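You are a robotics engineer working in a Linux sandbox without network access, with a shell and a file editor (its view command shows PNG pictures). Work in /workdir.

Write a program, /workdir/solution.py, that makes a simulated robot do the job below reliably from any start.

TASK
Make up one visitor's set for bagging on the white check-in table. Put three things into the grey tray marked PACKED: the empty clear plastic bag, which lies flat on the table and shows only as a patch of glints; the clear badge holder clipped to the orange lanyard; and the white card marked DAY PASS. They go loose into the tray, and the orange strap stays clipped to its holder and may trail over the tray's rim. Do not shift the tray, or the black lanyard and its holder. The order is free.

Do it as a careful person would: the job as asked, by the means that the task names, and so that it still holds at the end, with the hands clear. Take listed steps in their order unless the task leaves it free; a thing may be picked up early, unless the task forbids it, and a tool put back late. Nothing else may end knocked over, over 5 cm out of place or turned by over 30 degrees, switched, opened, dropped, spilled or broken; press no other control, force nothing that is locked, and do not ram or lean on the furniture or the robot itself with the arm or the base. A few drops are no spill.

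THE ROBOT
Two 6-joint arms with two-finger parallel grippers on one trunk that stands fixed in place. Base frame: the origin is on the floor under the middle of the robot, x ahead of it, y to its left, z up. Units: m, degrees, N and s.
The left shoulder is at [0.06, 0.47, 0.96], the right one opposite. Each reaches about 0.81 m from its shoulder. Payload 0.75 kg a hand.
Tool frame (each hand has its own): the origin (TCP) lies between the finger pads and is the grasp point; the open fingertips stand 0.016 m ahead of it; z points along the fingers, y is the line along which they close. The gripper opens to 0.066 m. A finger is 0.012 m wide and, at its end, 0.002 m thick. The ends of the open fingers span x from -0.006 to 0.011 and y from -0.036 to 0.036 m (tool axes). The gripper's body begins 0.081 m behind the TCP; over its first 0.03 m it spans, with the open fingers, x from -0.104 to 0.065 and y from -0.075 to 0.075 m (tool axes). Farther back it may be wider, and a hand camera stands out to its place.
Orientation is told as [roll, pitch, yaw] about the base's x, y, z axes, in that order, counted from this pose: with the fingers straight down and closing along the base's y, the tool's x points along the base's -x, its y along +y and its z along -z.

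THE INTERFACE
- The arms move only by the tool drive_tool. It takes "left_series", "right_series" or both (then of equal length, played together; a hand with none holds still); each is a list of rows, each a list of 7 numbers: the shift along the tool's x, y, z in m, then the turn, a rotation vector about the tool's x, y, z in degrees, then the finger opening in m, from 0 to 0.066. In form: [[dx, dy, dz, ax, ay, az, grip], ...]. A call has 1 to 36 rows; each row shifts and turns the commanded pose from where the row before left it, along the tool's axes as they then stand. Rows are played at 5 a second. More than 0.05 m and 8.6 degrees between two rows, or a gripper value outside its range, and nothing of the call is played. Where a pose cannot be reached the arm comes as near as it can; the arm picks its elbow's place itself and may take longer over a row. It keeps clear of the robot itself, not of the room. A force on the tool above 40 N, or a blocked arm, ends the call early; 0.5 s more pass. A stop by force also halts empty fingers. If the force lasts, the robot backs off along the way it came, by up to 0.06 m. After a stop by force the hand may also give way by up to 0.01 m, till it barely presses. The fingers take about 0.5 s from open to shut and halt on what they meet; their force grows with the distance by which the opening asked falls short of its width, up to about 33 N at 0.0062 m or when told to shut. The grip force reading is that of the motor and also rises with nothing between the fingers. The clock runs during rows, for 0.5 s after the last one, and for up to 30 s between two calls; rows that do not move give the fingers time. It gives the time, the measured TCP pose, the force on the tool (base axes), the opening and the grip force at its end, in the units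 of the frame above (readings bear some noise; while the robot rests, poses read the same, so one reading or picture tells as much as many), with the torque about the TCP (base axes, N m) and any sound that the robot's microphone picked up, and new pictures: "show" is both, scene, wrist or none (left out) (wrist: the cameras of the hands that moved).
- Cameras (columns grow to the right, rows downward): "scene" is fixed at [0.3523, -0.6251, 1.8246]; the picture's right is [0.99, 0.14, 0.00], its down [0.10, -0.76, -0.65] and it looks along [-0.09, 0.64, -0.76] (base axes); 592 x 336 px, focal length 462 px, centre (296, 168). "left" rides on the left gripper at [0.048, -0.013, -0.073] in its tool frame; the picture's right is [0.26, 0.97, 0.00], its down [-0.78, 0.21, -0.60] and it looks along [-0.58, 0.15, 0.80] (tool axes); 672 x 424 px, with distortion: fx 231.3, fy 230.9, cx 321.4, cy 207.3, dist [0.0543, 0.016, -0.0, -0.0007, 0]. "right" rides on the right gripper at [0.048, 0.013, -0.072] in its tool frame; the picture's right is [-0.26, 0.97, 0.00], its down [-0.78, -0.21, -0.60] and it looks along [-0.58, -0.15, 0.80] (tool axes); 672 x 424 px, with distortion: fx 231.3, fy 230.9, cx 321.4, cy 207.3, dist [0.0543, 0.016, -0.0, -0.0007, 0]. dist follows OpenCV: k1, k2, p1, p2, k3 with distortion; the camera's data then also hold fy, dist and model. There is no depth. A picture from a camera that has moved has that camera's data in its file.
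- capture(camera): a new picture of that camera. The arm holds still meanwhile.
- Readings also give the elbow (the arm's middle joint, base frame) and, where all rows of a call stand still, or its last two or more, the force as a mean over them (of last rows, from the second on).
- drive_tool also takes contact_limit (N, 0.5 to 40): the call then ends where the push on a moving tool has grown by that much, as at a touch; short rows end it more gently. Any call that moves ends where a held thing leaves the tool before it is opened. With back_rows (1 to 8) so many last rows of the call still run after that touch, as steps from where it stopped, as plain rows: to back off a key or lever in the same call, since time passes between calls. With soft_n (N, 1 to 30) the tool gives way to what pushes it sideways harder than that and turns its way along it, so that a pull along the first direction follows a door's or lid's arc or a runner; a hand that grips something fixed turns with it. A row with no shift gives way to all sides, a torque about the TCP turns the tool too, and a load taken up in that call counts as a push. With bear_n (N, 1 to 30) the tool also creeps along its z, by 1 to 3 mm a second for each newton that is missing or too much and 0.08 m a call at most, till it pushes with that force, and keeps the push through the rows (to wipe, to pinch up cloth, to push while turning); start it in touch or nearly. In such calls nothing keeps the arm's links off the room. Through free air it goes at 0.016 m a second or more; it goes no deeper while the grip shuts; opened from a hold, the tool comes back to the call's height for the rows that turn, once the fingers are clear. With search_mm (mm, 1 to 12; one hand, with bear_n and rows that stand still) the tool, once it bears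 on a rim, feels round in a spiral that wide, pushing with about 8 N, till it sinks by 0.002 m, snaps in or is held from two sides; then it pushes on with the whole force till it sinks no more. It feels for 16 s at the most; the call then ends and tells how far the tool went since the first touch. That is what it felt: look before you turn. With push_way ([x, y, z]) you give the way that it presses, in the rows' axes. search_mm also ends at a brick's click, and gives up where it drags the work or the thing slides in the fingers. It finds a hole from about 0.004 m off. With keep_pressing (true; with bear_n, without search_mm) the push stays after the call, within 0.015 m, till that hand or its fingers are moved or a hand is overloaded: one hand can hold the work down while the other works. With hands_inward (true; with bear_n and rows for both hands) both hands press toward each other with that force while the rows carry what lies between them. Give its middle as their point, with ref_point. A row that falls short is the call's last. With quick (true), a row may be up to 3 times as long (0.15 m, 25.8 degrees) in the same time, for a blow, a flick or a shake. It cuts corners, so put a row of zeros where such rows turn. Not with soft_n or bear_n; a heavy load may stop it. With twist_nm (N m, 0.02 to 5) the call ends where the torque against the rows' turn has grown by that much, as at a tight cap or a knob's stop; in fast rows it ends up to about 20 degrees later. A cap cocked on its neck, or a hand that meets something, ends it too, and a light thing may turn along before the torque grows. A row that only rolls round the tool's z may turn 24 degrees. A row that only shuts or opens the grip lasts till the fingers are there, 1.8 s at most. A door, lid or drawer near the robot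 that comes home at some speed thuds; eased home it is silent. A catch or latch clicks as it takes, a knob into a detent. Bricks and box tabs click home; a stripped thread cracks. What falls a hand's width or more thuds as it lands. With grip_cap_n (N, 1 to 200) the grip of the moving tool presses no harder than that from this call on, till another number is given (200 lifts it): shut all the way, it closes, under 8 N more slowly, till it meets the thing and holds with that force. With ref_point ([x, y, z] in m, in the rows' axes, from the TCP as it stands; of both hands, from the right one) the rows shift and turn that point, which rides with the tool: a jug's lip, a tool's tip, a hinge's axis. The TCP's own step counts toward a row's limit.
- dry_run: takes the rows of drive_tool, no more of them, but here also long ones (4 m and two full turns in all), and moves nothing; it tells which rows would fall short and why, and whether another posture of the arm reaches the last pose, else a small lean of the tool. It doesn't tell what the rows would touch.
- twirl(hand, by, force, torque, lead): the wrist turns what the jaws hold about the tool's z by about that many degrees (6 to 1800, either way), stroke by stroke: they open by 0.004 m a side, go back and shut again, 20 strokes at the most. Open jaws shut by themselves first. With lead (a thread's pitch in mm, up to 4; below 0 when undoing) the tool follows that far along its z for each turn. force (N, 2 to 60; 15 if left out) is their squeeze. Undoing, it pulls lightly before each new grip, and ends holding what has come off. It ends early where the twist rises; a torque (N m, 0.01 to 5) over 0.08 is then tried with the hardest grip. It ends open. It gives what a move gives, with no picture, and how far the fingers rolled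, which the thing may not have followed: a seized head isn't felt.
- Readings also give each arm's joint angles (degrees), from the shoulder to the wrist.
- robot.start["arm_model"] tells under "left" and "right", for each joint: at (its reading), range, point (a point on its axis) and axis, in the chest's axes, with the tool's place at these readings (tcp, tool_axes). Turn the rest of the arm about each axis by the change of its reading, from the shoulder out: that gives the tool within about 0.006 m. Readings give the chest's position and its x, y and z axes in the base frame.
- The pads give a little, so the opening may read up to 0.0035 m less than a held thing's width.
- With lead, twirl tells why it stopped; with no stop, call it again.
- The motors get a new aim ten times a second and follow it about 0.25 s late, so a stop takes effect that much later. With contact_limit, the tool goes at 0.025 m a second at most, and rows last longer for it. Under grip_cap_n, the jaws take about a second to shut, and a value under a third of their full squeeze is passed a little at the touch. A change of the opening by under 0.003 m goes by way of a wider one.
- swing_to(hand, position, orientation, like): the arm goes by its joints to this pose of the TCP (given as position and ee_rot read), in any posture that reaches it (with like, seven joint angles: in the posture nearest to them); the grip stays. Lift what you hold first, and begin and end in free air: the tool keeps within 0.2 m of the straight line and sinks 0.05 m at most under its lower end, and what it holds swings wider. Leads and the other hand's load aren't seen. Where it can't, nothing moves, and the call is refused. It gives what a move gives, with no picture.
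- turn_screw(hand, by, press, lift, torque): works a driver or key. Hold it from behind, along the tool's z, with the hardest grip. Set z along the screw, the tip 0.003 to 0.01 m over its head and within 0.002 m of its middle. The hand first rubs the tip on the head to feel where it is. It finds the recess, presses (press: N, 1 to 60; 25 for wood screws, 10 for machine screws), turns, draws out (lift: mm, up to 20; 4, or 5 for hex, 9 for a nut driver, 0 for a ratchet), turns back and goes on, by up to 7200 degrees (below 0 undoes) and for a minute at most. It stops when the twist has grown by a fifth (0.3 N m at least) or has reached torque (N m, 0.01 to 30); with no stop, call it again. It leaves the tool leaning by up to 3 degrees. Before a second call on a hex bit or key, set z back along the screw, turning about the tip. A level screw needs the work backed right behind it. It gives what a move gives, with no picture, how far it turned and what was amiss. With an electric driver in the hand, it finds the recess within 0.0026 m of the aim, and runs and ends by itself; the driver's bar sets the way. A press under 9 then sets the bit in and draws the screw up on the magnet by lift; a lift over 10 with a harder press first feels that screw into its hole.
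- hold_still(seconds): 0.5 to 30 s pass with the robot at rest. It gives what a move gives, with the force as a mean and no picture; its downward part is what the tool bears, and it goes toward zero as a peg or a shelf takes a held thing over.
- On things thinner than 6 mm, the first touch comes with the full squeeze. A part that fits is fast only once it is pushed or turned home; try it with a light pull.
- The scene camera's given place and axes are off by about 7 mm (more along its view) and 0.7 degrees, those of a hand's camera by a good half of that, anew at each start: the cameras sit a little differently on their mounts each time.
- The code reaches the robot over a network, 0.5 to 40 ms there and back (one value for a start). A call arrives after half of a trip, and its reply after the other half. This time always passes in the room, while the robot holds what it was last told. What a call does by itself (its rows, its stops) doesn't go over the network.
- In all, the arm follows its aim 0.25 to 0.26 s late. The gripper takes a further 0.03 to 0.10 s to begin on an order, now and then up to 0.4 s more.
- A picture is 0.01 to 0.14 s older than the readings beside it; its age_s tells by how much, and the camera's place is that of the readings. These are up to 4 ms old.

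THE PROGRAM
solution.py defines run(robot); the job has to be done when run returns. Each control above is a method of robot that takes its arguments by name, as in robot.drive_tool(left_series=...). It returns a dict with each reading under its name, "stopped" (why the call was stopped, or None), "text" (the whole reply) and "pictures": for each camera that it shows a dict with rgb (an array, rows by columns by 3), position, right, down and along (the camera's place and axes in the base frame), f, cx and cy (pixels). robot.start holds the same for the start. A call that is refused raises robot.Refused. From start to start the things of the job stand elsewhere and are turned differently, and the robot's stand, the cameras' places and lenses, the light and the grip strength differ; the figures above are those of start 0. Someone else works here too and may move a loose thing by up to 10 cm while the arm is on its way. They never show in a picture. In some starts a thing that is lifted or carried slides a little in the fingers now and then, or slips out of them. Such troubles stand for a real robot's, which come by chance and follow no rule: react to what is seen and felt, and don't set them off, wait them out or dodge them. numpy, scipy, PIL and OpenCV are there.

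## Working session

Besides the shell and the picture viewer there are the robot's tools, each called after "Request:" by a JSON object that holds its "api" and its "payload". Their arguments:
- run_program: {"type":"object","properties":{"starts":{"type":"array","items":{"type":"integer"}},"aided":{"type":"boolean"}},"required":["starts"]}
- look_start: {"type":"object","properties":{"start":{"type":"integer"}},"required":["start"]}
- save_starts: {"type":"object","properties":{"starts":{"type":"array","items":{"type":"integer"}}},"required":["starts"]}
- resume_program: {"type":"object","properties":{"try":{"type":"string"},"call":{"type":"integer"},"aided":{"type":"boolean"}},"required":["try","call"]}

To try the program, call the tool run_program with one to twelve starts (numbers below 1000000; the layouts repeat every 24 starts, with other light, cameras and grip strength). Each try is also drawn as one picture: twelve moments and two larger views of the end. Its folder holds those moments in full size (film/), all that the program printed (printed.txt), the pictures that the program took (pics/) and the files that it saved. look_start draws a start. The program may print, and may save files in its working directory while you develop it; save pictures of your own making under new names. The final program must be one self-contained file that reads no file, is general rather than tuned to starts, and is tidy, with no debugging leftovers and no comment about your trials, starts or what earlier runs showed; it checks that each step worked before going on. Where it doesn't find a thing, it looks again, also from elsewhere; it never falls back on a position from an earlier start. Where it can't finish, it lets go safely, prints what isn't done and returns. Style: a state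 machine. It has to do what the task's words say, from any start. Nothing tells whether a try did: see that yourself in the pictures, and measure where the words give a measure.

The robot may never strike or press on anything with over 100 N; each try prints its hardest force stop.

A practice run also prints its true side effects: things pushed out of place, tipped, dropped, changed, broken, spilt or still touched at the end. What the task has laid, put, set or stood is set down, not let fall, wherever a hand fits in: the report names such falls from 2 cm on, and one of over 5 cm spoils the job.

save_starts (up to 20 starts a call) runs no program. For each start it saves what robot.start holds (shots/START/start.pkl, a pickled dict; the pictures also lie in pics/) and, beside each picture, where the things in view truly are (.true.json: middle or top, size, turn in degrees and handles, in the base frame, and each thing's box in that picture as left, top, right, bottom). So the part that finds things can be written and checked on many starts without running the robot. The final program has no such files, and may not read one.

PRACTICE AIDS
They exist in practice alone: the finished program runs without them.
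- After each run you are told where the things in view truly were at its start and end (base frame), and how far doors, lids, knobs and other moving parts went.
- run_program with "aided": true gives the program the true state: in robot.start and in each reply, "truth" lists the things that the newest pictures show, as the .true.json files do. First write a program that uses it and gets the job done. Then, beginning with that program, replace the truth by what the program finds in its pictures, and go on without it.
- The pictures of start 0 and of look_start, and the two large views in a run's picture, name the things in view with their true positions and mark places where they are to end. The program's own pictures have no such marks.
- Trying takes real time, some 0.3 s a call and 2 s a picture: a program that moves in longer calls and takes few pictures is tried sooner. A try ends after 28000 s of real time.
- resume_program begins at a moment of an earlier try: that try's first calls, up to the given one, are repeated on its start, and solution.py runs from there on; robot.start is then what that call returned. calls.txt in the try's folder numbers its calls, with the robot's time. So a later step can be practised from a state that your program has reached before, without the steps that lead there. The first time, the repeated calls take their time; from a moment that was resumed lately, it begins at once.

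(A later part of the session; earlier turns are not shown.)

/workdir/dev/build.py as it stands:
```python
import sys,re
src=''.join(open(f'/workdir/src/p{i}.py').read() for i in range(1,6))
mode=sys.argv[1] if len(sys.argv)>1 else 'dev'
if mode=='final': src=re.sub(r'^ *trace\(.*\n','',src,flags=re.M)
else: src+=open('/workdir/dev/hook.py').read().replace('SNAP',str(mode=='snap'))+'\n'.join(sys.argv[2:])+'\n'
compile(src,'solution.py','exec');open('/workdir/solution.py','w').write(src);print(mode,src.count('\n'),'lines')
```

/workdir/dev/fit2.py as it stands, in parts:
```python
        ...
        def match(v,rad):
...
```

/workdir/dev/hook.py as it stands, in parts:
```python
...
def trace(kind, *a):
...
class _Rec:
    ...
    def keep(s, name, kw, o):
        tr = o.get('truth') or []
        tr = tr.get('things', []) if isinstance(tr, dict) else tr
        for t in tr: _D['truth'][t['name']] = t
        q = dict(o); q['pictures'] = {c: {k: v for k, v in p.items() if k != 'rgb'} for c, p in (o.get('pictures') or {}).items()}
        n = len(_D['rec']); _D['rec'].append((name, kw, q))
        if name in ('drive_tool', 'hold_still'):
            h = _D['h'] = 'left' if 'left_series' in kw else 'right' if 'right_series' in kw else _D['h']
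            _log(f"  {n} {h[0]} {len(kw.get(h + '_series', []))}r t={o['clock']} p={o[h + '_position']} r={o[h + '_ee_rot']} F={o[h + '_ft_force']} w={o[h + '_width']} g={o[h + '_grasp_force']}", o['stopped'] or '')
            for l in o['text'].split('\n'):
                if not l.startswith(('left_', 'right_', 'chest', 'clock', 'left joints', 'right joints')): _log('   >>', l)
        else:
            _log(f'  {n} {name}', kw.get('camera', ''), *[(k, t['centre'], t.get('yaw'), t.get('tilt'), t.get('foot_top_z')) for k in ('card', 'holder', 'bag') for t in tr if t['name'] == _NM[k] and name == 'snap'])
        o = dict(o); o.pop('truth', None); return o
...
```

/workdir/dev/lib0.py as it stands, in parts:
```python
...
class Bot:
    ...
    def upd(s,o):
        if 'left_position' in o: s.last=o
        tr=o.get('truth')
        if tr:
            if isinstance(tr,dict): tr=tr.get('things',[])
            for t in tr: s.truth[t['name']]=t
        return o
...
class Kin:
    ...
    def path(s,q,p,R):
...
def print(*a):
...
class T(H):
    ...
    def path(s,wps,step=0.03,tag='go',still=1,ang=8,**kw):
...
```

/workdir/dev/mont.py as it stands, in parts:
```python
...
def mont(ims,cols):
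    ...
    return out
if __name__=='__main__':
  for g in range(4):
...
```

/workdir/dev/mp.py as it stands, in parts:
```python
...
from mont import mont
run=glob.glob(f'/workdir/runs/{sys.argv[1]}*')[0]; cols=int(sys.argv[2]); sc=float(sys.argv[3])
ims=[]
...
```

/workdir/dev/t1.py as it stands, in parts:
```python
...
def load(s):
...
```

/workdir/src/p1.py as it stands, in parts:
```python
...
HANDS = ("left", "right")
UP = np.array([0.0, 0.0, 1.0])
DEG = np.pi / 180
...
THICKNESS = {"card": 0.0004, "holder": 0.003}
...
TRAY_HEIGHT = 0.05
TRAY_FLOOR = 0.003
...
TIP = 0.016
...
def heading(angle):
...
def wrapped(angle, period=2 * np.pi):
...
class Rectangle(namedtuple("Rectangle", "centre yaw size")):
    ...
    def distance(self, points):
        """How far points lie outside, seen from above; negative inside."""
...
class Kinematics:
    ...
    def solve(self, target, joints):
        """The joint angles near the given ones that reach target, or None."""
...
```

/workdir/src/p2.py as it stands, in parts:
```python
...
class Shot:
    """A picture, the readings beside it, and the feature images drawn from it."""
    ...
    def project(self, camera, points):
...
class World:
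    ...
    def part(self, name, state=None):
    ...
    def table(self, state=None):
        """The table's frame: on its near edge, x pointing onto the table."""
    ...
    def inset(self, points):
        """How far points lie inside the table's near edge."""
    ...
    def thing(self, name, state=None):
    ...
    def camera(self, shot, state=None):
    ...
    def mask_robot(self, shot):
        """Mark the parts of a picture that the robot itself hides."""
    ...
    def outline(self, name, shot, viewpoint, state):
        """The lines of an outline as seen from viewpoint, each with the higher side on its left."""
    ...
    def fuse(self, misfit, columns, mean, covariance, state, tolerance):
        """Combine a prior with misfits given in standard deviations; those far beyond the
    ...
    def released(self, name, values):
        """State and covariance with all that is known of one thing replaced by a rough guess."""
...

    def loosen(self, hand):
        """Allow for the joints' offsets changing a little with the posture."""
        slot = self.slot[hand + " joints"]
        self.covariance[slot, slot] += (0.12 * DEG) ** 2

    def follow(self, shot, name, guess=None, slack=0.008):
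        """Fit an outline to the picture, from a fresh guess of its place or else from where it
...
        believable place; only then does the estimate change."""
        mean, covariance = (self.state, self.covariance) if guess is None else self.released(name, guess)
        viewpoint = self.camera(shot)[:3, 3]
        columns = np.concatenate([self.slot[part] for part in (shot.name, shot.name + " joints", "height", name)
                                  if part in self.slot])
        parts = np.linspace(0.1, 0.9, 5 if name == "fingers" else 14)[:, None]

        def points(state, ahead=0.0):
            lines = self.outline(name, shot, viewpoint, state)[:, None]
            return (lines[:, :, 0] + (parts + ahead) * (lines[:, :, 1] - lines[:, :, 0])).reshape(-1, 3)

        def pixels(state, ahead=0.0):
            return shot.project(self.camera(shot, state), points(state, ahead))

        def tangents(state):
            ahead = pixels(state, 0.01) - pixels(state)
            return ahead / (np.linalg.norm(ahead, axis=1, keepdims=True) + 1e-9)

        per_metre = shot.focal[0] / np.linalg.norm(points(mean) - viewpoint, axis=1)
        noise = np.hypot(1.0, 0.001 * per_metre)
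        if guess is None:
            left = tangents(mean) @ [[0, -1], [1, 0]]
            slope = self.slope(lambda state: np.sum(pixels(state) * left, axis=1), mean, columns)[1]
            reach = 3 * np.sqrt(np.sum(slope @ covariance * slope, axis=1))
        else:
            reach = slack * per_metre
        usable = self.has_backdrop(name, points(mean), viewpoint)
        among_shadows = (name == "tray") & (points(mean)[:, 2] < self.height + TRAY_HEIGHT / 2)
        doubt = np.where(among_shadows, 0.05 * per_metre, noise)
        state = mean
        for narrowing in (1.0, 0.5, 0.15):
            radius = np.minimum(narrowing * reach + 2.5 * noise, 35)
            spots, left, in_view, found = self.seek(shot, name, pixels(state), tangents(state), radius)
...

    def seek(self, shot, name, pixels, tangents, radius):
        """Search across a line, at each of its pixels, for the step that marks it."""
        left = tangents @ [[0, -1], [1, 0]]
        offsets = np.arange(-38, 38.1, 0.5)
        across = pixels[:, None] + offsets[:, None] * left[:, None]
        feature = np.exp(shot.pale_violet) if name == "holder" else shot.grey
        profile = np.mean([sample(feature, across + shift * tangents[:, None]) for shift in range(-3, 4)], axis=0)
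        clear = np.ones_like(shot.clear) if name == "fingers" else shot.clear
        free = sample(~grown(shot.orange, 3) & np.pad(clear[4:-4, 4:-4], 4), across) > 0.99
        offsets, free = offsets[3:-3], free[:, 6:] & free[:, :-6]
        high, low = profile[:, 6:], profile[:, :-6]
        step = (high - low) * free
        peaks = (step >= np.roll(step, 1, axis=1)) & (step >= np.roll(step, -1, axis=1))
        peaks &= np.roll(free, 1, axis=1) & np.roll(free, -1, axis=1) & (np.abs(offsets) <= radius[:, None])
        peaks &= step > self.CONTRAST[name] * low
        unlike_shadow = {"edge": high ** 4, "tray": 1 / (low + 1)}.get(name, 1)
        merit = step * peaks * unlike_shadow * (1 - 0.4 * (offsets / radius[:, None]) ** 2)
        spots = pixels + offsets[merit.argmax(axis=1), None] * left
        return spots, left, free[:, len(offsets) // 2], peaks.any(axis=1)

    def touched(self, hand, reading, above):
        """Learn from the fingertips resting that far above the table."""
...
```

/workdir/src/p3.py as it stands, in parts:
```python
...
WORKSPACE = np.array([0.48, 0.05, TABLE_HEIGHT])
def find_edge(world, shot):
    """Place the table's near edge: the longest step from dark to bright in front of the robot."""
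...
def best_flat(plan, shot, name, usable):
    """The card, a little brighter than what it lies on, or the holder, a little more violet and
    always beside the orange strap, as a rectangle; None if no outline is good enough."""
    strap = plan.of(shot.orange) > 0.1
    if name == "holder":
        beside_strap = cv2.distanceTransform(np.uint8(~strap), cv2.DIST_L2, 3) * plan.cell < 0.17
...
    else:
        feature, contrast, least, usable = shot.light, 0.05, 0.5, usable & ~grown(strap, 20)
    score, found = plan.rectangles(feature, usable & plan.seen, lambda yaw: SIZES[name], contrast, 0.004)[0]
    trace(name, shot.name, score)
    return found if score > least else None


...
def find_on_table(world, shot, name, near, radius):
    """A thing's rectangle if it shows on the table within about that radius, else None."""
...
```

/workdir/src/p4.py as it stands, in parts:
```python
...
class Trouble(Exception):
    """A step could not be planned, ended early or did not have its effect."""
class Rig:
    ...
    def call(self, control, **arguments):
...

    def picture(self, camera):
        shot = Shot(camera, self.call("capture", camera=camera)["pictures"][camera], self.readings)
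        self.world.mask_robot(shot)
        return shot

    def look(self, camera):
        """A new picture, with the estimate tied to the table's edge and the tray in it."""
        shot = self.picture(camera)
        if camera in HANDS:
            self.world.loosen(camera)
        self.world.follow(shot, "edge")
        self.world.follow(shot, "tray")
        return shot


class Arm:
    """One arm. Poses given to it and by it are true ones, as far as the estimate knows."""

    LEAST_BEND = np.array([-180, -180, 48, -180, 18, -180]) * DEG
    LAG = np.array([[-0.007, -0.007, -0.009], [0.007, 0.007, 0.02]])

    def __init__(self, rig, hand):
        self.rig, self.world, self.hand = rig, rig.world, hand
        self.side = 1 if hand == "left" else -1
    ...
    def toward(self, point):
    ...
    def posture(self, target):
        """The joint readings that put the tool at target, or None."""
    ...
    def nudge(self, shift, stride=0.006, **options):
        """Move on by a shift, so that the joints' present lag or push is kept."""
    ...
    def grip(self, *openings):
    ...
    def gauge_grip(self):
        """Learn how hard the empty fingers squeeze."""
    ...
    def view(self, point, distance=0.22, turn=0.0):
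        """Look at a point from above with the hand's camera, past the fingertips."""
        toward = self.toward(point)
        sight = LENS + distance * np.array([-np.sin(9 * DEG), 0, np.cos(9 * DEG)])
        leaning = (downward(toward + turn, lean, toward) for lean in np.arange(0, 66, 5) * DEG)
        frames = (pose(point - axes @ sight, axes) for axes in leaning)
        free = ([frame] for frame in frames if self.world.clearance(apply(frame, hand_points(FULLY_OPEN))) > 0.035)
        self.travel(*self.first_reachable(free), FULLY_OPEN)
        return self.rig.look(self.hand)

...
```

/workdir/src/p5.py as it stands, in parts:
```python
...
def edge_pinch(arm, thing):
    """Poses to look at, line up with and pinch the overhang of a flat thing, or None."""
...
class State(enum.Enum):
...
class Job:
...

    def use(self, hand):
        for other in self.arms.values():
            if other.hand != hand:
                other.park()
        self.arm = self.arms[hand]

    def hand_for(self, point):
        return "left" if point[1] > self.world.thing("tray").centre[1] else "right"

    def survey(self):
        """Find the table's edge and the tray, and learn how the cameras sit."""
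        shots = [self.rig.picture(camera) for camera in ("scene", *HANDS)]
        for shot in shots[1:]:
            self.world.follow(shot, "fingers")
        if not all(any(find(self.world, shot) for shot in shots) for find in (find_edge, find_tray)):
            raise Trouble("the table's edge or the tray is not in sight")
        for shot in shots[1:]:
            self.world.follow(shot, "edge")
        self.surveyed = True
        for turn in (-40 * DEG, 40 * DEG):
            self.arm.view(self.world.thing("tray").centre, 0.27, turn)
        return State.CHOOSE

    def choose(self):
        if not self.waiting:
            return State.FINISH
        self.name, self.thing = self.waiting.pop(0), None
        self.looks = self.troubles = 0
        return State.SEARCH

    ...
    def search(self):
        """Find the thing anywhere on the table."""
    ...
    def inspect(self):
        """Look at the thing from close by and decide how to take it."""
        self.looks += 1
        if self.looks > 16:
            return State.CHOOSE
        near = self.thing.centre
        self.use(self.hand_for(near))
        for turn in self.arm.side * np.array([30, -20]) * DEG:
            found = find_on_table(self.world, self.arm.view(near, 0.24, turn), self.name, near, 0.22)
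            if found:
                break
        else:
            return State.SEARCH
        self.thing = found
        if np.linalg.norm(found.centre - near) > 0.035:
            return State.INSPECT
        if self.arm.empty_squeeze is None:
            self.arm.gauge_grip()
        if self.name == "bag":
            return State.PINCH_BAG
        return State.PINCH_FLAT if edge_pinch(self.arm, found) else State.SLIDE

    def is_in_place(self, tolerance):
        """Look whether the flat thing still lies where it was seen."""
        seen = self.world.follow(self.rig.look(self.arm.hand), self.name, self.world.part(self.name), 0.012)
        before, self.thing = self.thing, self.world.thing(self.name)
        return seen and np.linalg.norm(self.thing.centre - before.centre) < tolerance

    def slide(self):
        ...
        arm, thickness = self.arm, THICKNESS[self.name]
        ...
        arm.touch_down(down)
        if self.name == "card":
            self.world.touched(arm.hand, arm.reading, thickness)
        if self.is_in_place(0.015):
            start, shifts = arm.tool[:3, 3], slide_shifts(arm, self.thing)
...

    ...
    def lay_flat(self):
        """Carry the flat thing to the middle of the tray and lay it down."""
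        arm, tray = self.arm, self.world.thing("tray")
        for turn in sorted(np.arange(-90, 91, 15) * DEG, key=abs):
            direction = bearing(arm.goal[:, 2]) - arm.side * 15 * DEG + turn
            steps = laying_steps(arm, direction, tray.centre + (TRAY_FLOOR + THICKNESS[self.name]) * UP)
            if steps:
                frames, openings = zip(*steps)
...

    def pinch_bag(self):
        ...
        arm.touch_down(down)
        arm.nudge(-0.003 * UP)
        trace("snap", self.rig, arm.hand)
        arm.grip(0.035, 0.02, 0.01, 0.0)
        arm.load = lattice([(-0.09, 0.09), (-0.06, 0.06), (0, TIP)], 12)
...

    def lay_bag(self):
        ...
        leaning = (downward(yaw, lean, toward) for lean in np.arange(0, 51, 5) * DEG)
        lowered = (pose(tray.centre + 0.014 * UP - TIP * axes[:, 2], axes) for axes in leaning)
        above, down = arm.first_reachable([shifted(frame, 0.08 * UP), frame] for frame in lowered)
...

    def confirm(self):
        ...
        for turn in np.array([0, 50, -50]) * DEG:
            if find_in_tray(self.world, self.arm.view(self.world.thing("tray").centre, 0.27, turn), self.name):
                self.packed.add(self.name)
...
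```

View /workdir/v/a.png

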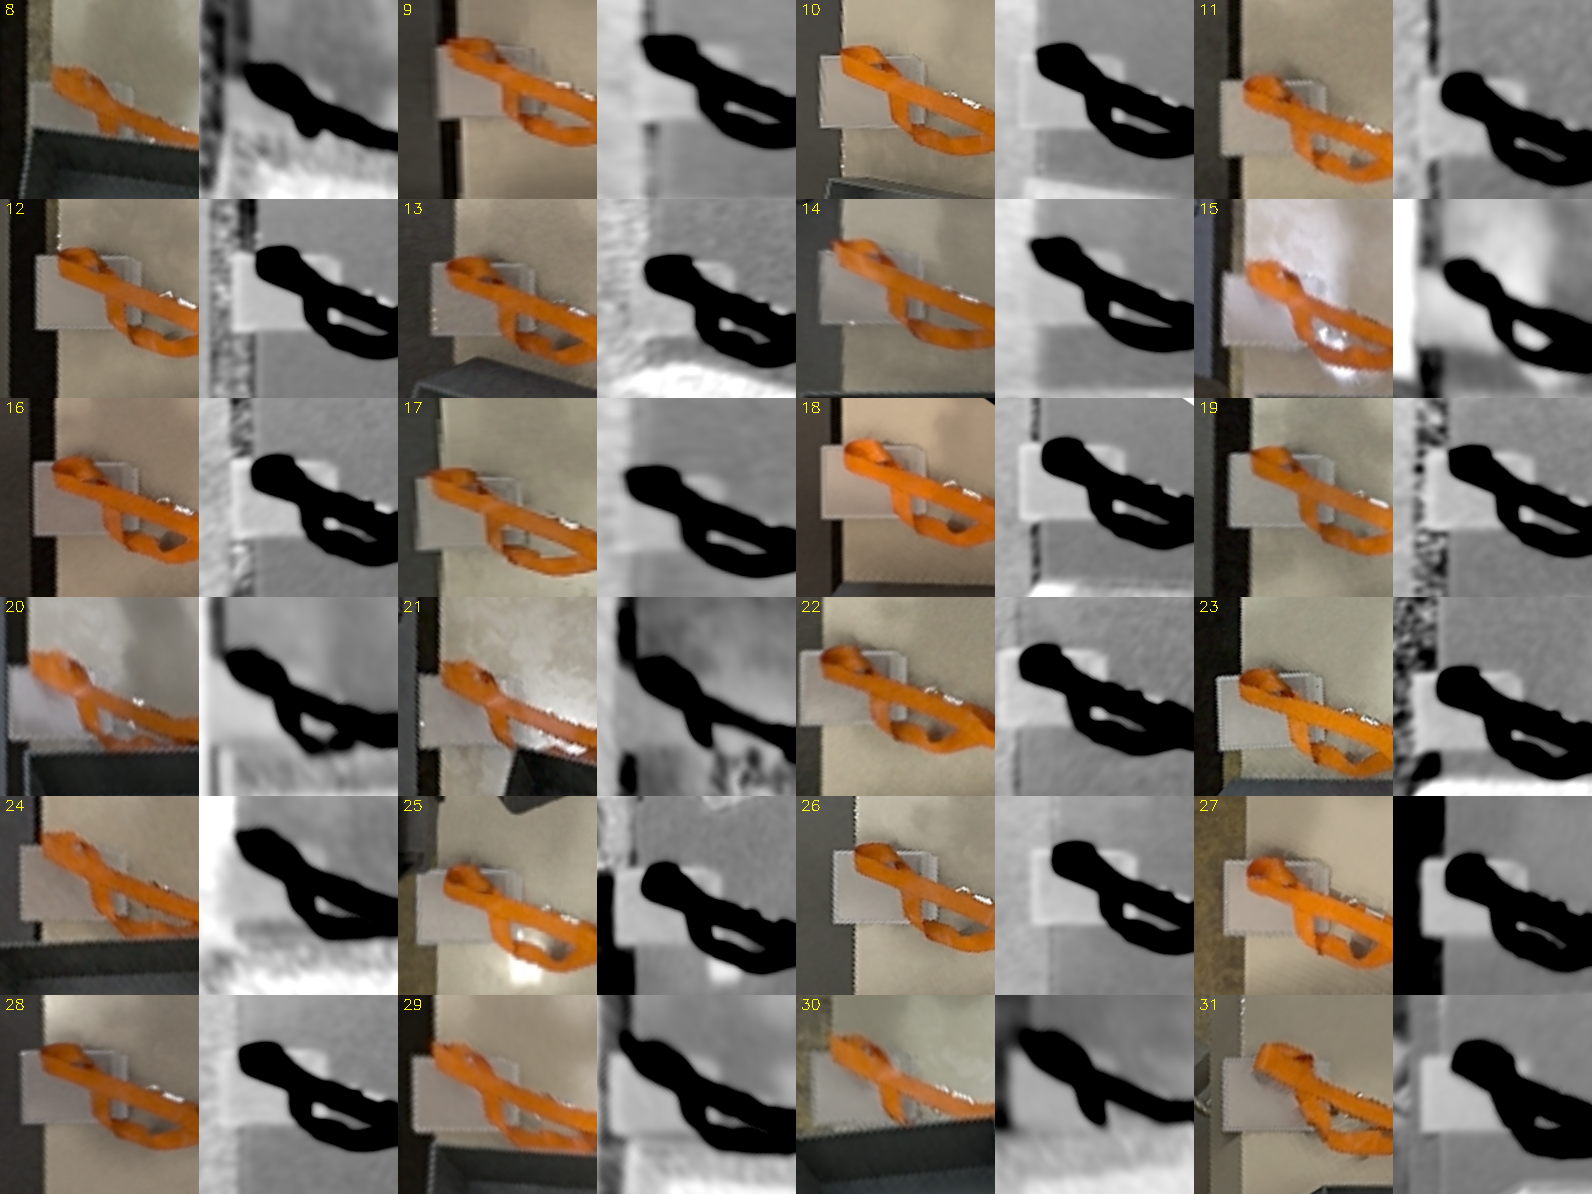

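```bash
cd /workdir && ls runs/009_start0/pics/*.png | xargs -n1 basename | tr '\n' ' '; python - <<'E'
import pickle
R=pickle.load(open('runs/009_start0/rec.pkl','rb'))
print(R[52][2]['text'][:300], R[52][2]['pictures'])
for i,(n,kw,o) in enumerate(R):
    tr=o.get('truth') or []
    tr=tr.get('things') if isinstance(tr,dict) else tr
    if i>45 and tr: print(i,n,kw.get('camera'),[(t['centre'],t['foot_top_z'],t['tilt']) for t in tr if t['name']=='day pass']) if n!='drive_tool' else 0
E
```

```text
000_left.png 000_right.png 000_scene.png 001_scene.png 002_left.png 003_right.png 006_left.png 008_left.png 009_scene.png 011_left.png 021_left.png 025_left.png 027_left.png 035_left.png 042_left.png 045_left.png 049_left.png 057_scene.png 063_left.png 064_scene.png 066_left.png 069_left.png 077_left.png 089_left.png 090_scene.png 094_right.png 103_right.png 109_right.png 112_right.png 116_right.png 123_scene.png 129_right.png taken {'left': {'position': array([0.2821, 0.1061, 1.1749]), 'right': array([ 0.6847,  0.7254, -0.0711]), 'down': array([ 0.4446, -0.3384,  0.8293]), 'along': array([ 0.5775, -0.5994, -0.5542]), 'f': 231.3, 'cx': 321.4, 'cy': 207.3, 'fy': 230.9, 'dist': array([ 0.0543,  0.016 , -0.    , -0.0007,  0.    ]), 'model': 'radial', 'age_s': 0.056}}
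47 snap scene [([0.381, -0.001, 0.983], [0.943, 1.022], 39)]
52 capture left [([0.381, 0.008, 0.943], [0.943, 0.943], 0)]
53 capture scene [([0.381, 0.008, 0.943], [0.943, 0.943], 0)]
55 capture left [([0.381, 0.008, 0.943], [0.943, 0.943], 0)]
57 capture left [([0.381, 0.008, 0.943], [0.943, 0.943], 0)]
64 snap left [([0.381, 0.008, 0.943], [0.943, 0.943], 0)]
73 capture left [([0.382, 0.012, 0.94], [0.94, 0.94], 0)]
74 capture scene []
77 capture right []
85 capture right []
90 capture right []
92 capture right []
96 snap right []
102 snap scene []
107 capture right []
```

```bash
cd /workdir && cat > dev/rp.py <<'E'
"""replay: python dev/rp.py RUN [names of follows to draw] ; uses recorded replies"""
import sys,glob,pickle,os
sys.path.insert(0,'/workdir/dev')
from mont import mont
from PIL import Image
import numpy as np
def loadrec(run):
    d=sorted(glob.glob(f'/workdir/runs/{run}')+glob.glob(f'/workdir/runs/{run}_*'))[-1]
    R=pickle.load(open(d+'/rec.pkl','rb'));files=[f for f in sorted(glob.glob(d+'/pics/*.png')) if '/000_' not in f]
    for n,kw,o in R:
        for c,p in o['pictures'].items():
            f=f'{d}/pics/000_{c}.png' if n=='start' else files.pop(0);assert c in os.path.basename(f)
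            p['rgb']=np.array(Image.open(f).convert('RGB'))
    return d,R
class End(BaseException):pass
class Fake:
    class Refused(Exception):pass
    def __init__(s,R):s.R=R;s.i=0;s.start=s.last=R[0][2]
    def capture(s,camera):
        while True:
            s.i+=1
            if s.i>=len(s.R):raise End
            n,kw,o=s.R[s.i]
            if 'left_position' in o:s.last=o
            if n=='capture' and kw['camera']==camera:return {**s.last,**o}
    def drive_tool(s,**kw):
        while s.i+1<len(s.R) and s.R[s.i+1][0]=='snap':s.i+=1
        if s.i+1<len(s.R) and s.R[s.i+1][0] in('drive_tool','hold_still'):s.i+=1;s.last=s.R[s.i][2];return s.last
        return {**s.last,'stopped':None}
    hold_still=drive_tool
def env():
    G={}
    for i in range(1,6):exec(compile(open(f'/workdir/src/p{i}.py').read(),f'src/p{i}.py','exec'),G)
    exec(open('/workdir/dev/hook.py').read().replace('SNAP','False'),G);G['_D']['path']='/workdir/v/replay.txt';return G
def drawf(f,size=400):
    import cv2
    n,name,shot,share,spots,fit,prior=f
    allp=np.vstack([spots,fit,prior]);c=(allp.min(0)+allp.max(0))/2;r=max(np.ptp(allp,axis=0).max()/2+18,50);k=size/2/r
    M=np.array([[k,0,size/2-k*c[0]],[0,k,size/2-k*c[1]]]);im=cv2.warpAffine((255*(shot.rgb/255)**.75).astype(np.uint8),M,(size,size),flags=cv2.INTER_CUBIC)
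    for P,col,rad in((prior,(0,100,255),1),(spots,(255,0,0),2),(fit,(0,255,0),1)):
        for p in P@M[:,:2].T+M[:,2]:cv2.circle(im,tuple(np.round(p).astype(int).tolist()),rad,col,-1)
    cv2.putText(im,f'{n} {name} {shot.name} {share:.2f}',(4,14),0,.5,(255,255,0),1);return im
def replay(run):
    d,R=loadrec(run);G=env()
    try:G['run'](Fake(R))
    except End:print('END')
    return G
if __name__=='__main__':
    G=replay(sys.argv[1])
    if sys.argv[2:]:Image.fromarray(mont([drawf(f) for f in G['_D']['fo'] if f[1] in sys.argv[2:]][:16],4)).save('/workdir/v/a.png')
E
cat > dev/sh.py <<'E'
"""python dev/sh.py RUN COLS SCALE callnumbers..."""
import sys;sys.path.insert(0,'/workdir/dev')
from rp import *
import cv2
ims=[];sc=float(sys.argv[3]);d,R=loadrec(sys.argv[1])
for a in sys.argv[4:]:
    if not a.isdigit(): d,R=loadrec(a);continue
    for c,p in R[int(a)][2]['pictures'].items():
        im=cv2.resize(p['rgb'],None,fx=sc,fy=sc,interpolation=cv2.INTER_AREA if sc<1 else cv2.INTER_CUBIC);cv2.putText(im,f'{d.split("/")[-1]} {a} {c}',(4,14),0,0.45,(255,255,0),1);ims.append(im)
Image.fromarray(mont(ims,int(sys.argv[2]))).save('/workdir/v/a.png')
E
python dev/sh.py 009 3 0.8 73 41 96 107 77 90 37 92 85 && cp v/a.png v/a1.png; python dev/rp.py 009 edge
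```

```text
The day pass is in the tray.
The plastic bag is in the tray.
The orange lanyard's badge holder is in the tray.
```

View /workdir/v/a1.png

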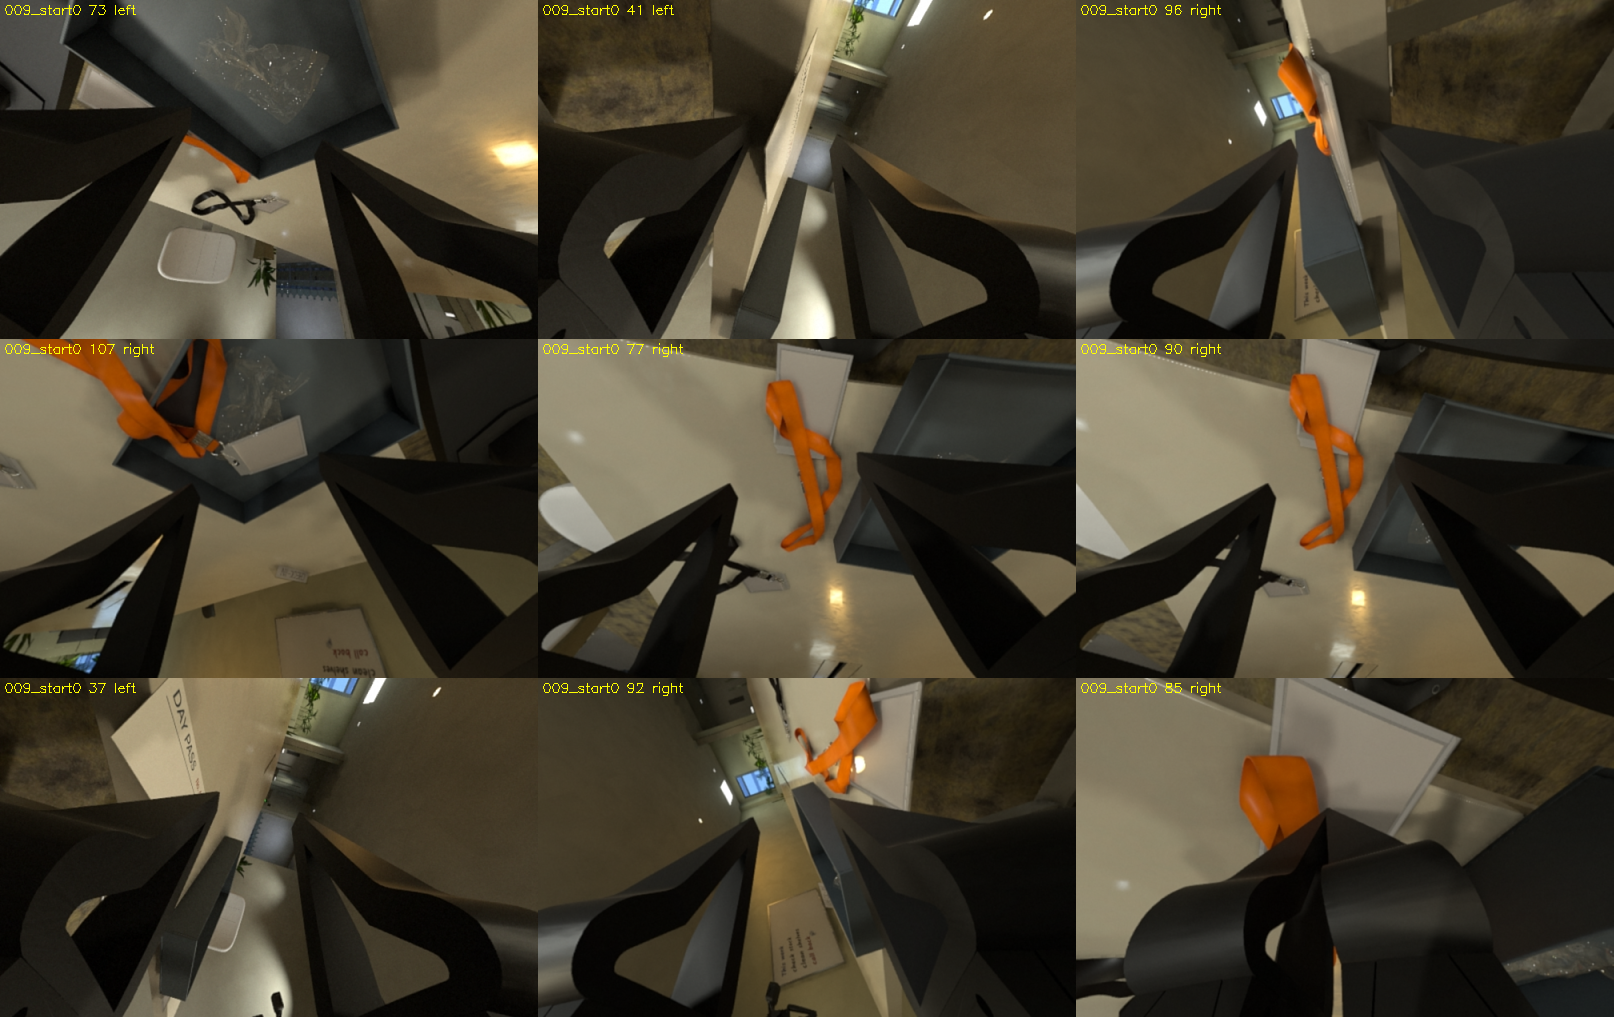

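View /workdir/v/a.png

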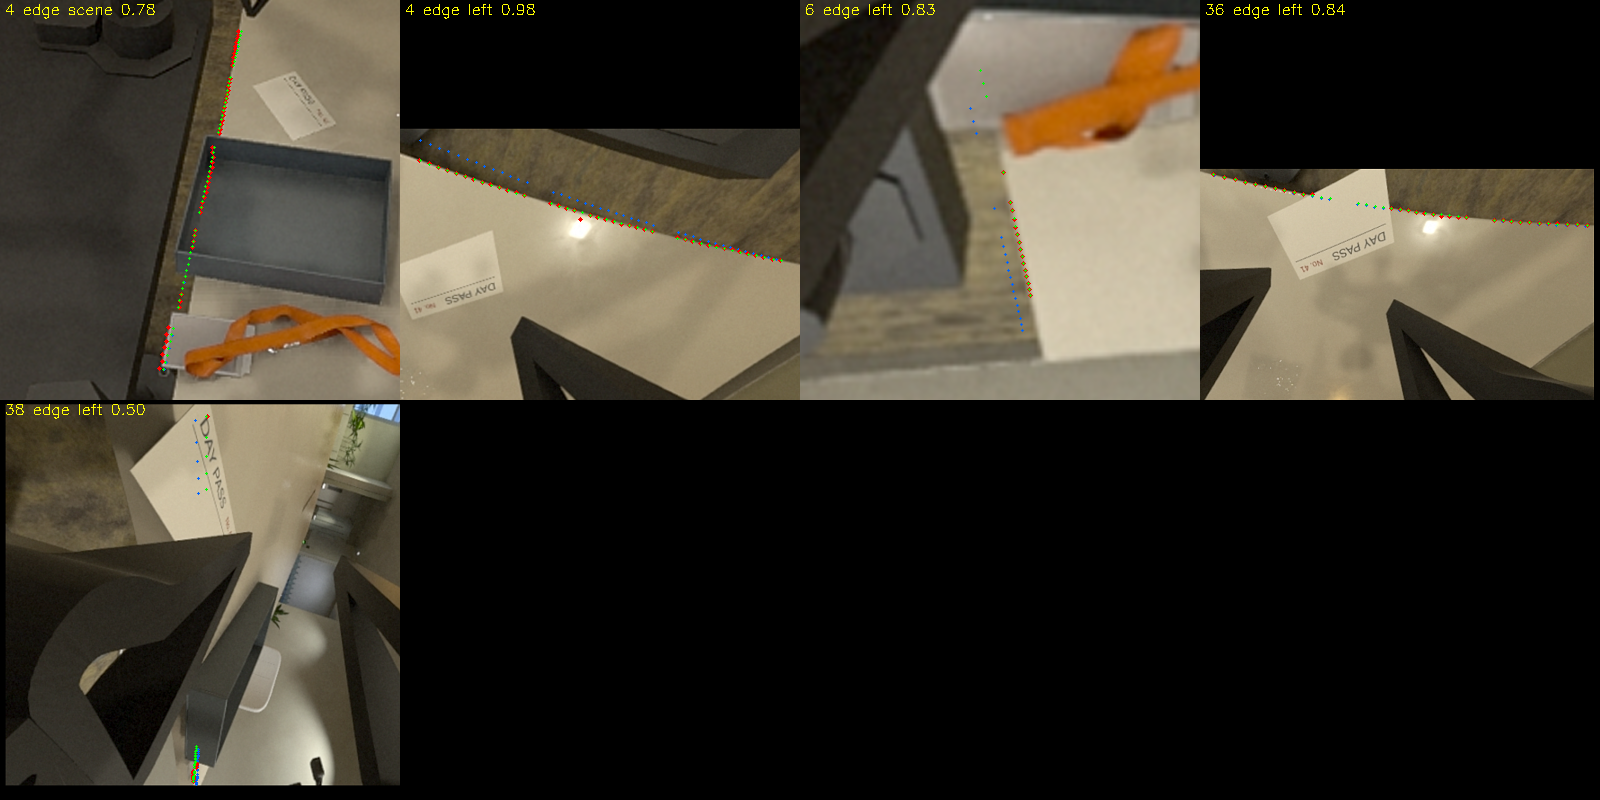

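```bash
cd /workdir && python - <<'E'
s=open('src/p2.py').read()
old=s[s.index("    def loosen("):s.index("    def seek(")]
new='''    def loosen(self, hand):
        """Allow for the joints' offsets changing a little with the posture."""
        slot = self.slot[hand + " joints"]
        self.covariance[slot, slot] += (0.05 * self.OFFSETS) ** 2

    def follow(self, shot, name, guess=None, slack=0.01):
        """Fit an outline to the picture, from a fresh guess of its place or else from where it
        is believed to be. Tells whether most of the outline in view was found, and in a
        believable place; only then does the estimate change."""
        mean, covariance = self.state, self.covariance
        if name != "fingers":
            mean, covariance = self.released(name, self.part(name) if guess is None else guess)
        viewpoint = self.camera(shot)[:3, 3]
        columns = np.concatenate([self.slot[part] for part in (shot.name, shot.name + " joints", "height", name)
                                  if part in self.slot])
        parts = np.linspace(0.08, 0.92, 5 if name == "fingers" else 20)[:, None]

        def points(state, ahead=0.0):
            lines = self.outline(name, shot, viewpoint, state)[:, None]
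            return (lines[:, :, 0] + (parts + ahead) * (lines[:, :, 1] - lines[:, :, 0])).reshape(-1, 3)

        def pixels(state, ahead=0.0):
            return shot.project(self.camera(shot, state), points(state, ahead))

        def tangents(state):
            ahead = pixels(state, 0.01) - pixels(state)
            return ahead / (np.linalg.norm(ahead, axis=1, keepdims=True) + 1e-9)

        per_metre = shot.focal[0] / np.linalg.norm(points(mean) - viewpoint, axis=1)
        noise = np.hypot(1.2, 0.0012 * per_metre)
        reach = slack * per_metre
        if guess is None:
            left = tangents(mean) @ [[0, -1], [1, 0]]
            slope = self.slope(lambda state: np.sum(pixels(state) * left, axis=1), mean, columns)[1]
            reach += 3 * np.sqrt(np.sum(slope @ self.covariance * slope, axis=1))
        usable = self.stands_out(name, points(mean), viewpoint)
        among_shadows = (name == "tray") & (points(mean)[:, 2] < self.height + TRAY_HEIGHT / 2)
        doubt = np.where(among_shadows | (shot.name == "scene"), 0.06 * per_metre, noise)
        state = mean
        for narrowing in (1.0, 0.4, 0.1):
            radius = np.minimum(narrowing * reach + 2 * noise, 55)
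            spots, left, in_view, found = self.seek(shot, name, pixels(state), tangents(state), radius)
            in_view &= usable
            found &= in_view
            if found.sum() < 15:
                return False

            def misfit(state, spots=spots, left=left, found=found):
                return (np.sum((pixels(state) - spots) * left, axis=1) / doubt)[found]

            state, posterior, cost = self.fuse(misfit, columns, mean, covariance, state, 1.8 + 2 * narrowing)
        share = np.sum(np.abs(misfit(state)) < 1.5) / in_view.sum()
        surprise = (state - mean) @ np.linalg.solve(covariance, state - mean)
        trace("follow", name, shot, share, spots[found], pixels(state)[in_view], pixels(mean)[in_view])
        trace("surprise", name, surprise)
        if share < 0.6 or surprise > 30:
            return False
        if name != "fingers":
            before = self.state.copy()
            yaw = self.slot[name][-1]
            before[yaw] = state[yaw] + wrapped(before[yaw] - state[yaw], np.pi)
            unmoved = self.fuse(misfit, columns, before, self.covariance, state, 2.0)
            trace("unmoved", unmoved[2] - cost)
            if unmoved[2] < cost + 20:
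                state, posterior, _ = unmoved
            elif guess is None and (share < 0.85 or found.sum() < 25):
                return False
        self.state, self.covariance = state, posterior
        return True

    def stands_out(self, name, points, viewpoint):
        """Which points of an outline are neither covered nor lost against what lies behind."""
        if name == "edge":
            sight_at_rim = points + (viewpoint - points) * TRAY_HEIGHT / max(viewpoint[2] - self.height, 0.06)
            gaps = [self.thing(other).distance(points) for other in ("tray", "card", "holder")]
            return np.min([*gaps, self.thing("tray").distance(sight_at_rim)], axis=0) > 0.02
        if name == "tray":
            rays = points - viewpoint
            behind = viewpoint + rays * ((self.height - viewpoint[2]) / np.minimum(rays[:, 2:], -1e-3))
            return (self.inset(behind) > 0.012) & (np.linalg.norm(behind - points, axis=1) < 0.25)
        return np.ones(len(points), bool)

'''
s=s.replace(old,new).replace("np.arange(-38, 38.1, 0.5)","np.arange(-58, 58.1, 0.5)")
open('src/p2.py','w').write(s)

s=open('src/p3.py').read()
s=s.replace("        feature, contrast, least, usable = shot.pale_violet, 0.04, 0.38, usable & beside_strap & ~strap","        feature, contrast, usable = shot.pale_violet, 0.04, usable & beside_strap & ~strap\n        least = 0.38 if shot.name == \"scene\" else 0.3")
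open('src/p3.py','w').write(s)

s=open('src/p4.py').read()
s=s.replace("[-np.sin(9 * DEG), 0, np.cos(9 * DEG)]","[-np.sin(14 * DEG), 0, np.cos(14 * DEG)]")
old=s[s.index("    def picture("):s.index("class Arm:")]
new='''    def look(self, camera):
        shot = Shot(camera, self.call("capture", camera=camera)["pictures"][camera], self.readings)
        self.world.mask_robot(shot)
        if camera in HANDS:
            self.world.loosen(camera)
        return shot


'''
s=s.replace(old,new)
open('src/p4.py','w').write(s)

s=open('src/p5.py').read()
s=s.replace("self.rig.picture(","self.rig.look(")
s=s.replace('''        for shot in shots[1:]:
            self.world.follow(shot, "edge")
        self.surveyed = True
        for turn in (-40 * DEG, 40 * DEG):
            self.arm.view(self.world.thing("tray").centre, 0.27, turn)
        return State.CHOOSE
''','''        for name in THICKNESS:
            find_on_table(self.world, shots[0], name, WORKSPACE, 0.48)
        for shot in shots[1:]:
            self.world.follow(shot, "edge")
        self.surveyed = True
        return State.CHOOSE

    def view_tray(self, turn):
        """Look into the tray. Returns the picture and whether the tray's rim was found in it."""
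        shot = self.arm.view(self.world.thing("tray").centre, 0.27, turn)
        return shot, self.world.follow(shot, "tray")
''')
s=s.replace('''        self.arm = self.arms[hand]

''','''        self.arm = self.arms[hand]
        if self.arm.empty_squeeze is None:
            if not any([self.view_tray(turn)[1] for turn in (-45 * DEG, 45 * DEG)]):
                self.surveyed = False
                raise Trouble("the tray is not where it was seen")
            self.arm.gauge_grip()

''').replace('''    def use(self, hand):
''','''    def use(self, hand):
        """Change to this hand. A hand that is new to the job first measures the tray and its grip."""
''').replace('''        if self.arm.empty_squeeze is None:
            self.arm.gauge_grip()
        if self.name == "bag":
            return State.PINCH_BAG
        return State.PINCH_FLAT if edge_pinch(self.arm, found) else State.SLIDE
''','''        self.world.follow(shot, "tray")
        if self.name == "bag":
            return State.PINCH_BAG
        if not self.world.follow(shot, "edge"):
            on_edge = found.centre - self.world.inset(found.centre) * self.world.table()[:3, 0]
            shot = self.arm.view(on_edge + [0, self.arm.side * 0.03, 0], 0.25, -self.arm.toward(on_edge))
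            self.world.follow(shot, self.name)
            if not (self.world.follow(shot, "edge") or find_edge(self.world, shot)):
                raise Trouble("the table's edge is not in sight")
        self.thing = self.world.thing(self.name)
        return State.PINCH_FLAT if edge_pinch(self.arm, self.thing) else State.SLIDE
''').replace('''            found = find_on_table(self.world, self.arm.view(near, 0.24, turn), self.name, near, 0.22)
''','''            shot = self.arm.view(near, 0.24, turn)
            found = find_on_table(self.world, shot, self.name, near, 0.22)
''').replace('''        seen = self.world.follow(self.rig.look(self.arm.hand), self.name, self.world.part(self.name), 0.012)
''','''        shot = self.rig.look(self.arm.hand)
        self.world.follow(shot, "tray")
        seen = self.world.follow(shot, self.name, self.world.part(self.name), 0.014)
''').replace('''        if self.name == "card":
            self.world.touched(arm.hand, arm.reading, thickness)
''','''        self.world.touched(arm.hand, arm.reading, thickness)
''').replace('''        arm.nudge(-0.003 * UP)
''','''        arm.nudge(-0.003 * UP)
        self.world.touched(arm.hand, arm.reading, 0.002)
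''').replace('''self.arm.view(self.world.thing("tray").centre, 0.27, turn), self.name):''','''self.view_tray(turn)[0], self.name):''')
s=s.replace('''        arm, tray = self.arm, self.world.thing("tray")
        for turn in sorted''','''        arm, tray = self.arm, self.world.thing("tray")
        far_or_left = heading(wrapped(tray.yaw - 45 * DEG, np.pi) + 45 * DEG)
        along, above = (-0.02, 0.005) if self.name == "card" else (0.025, 0.011)
        spot = tray.centre + along * far_or_left + (TRAY_FLOOR + above) * UP
        for turn in sorted''').replace("tray.centre + (TRAY_FLOOR + THICKNESS[self.name]) * UP)","spot - 0.012 * heading(direction))")
s=s.replace("tray.centre + 0.014 * UP - TIP","tray.centre + (TRAY_FLOOR + 0.016) * UP - TIP")
s=s.replace('''        self.name, self.thing = self.waiting.pop(0), None''','''        self.name, self.thing = self.waiting.pop(0), None''')
s=s.replace('''        self.surveyed = True
        return State.CHOOSE''','''        self.surveyed = True
        return State.SEARCH if self.name else State.CHOOSE''')
open('src/p5.py','w').write(s)
E
cat > dev/lg.py <<'E'
"""compact log: python dev/lg.py RUN [level]  0: states+problems, 1: +vision, 2: all"""
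import sys,glob,re
lv=int(sys.argv[2]) if sys.argv[2:] else 0
for d in sorted(glob.glob(f'/workdir/runs/{sys.argv[1]}')+glob.glob(f'/workdir/runs/{sys.argv[1]}_*')):
    out='=== '+d.split('/')[-1]
    for l in open(d+'/log.txt'):
        l=l.strip().replace(', ',' ')
        if l.startswith('##'):
            if not re.match('## (CHOOSE|SURVEY|SEARCH|CONFIRM)',l):out+='\n'+re.sub(r' +',' ',l[3:]).replace('thing ','')
            else: out+=' <'+l.split()[1][:4]+'>'
        elif ' snap ' in l:
            if 'scene' in l or lv>1: out+='\n   '+l
        elif ' capture ' in l: out+=' |'+l.replace(' capture ','')[:-3] if lv else ''
        elif l.startswith('follow'):
            t=l.split();out+=f' {t[1][0]}{t[3]}/{t[5]}'+(f's{t[7]}' if float(t[7])>5 else '') if lv else ''
        elif l.startswith('unmoved'): out+='u%d'%float(l.split()[1]) if lv and float(l.split()[1])>5 else ''
        elif re.match('(card|holder|tray|bag) ',l): out+=' '+l[0].upper()+l.split()[-1] if lv else ''
        elif re.match(r'\d+ [lr] ',l): out+='\n   '+l if lv>1 or not re.search(r'g=[-\d.]+$',l) else ''
        elif l.startswith('lag'): out+=' '+l if lv>2 else ''
        else: out+='\n'+l
    print(out,'\n',open(d+'/printed.txt').read().replace(' is in the tray.\n',' ok;'))
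E
python dev/build.py snap; python dev/rp.py 009; tail -5 v/replay.txt
```

```text
snap 1310 lines
search (day pass): the tray is not where it was seen
survey (day pass): the table's edge or the tray is not in sight
END
      follow fingers share 0.87 n 26 surprise 0.8
## RECOVER card thing None tray [-18, -5, 1] edge 0.2305 -1.6 h 0.9404 [ 0.3 -0.   0.1  2.1  0.7 -0.5]
  14 l 1r t=116.4 p=[0.2875, 0.4788, 1.1348] r=[-0.1, 0.9, 1.2] F=[7.6, -0.2, 3.2] w=0.0659 g=0.1 
## SURVEY card thing None tray [-18, -5, 1] edge 0.2305 -1.6 h 0.9404 [ 0.3 -0.   0.1  2.1  0.7 -0.5]
cpu 2.750506234
```

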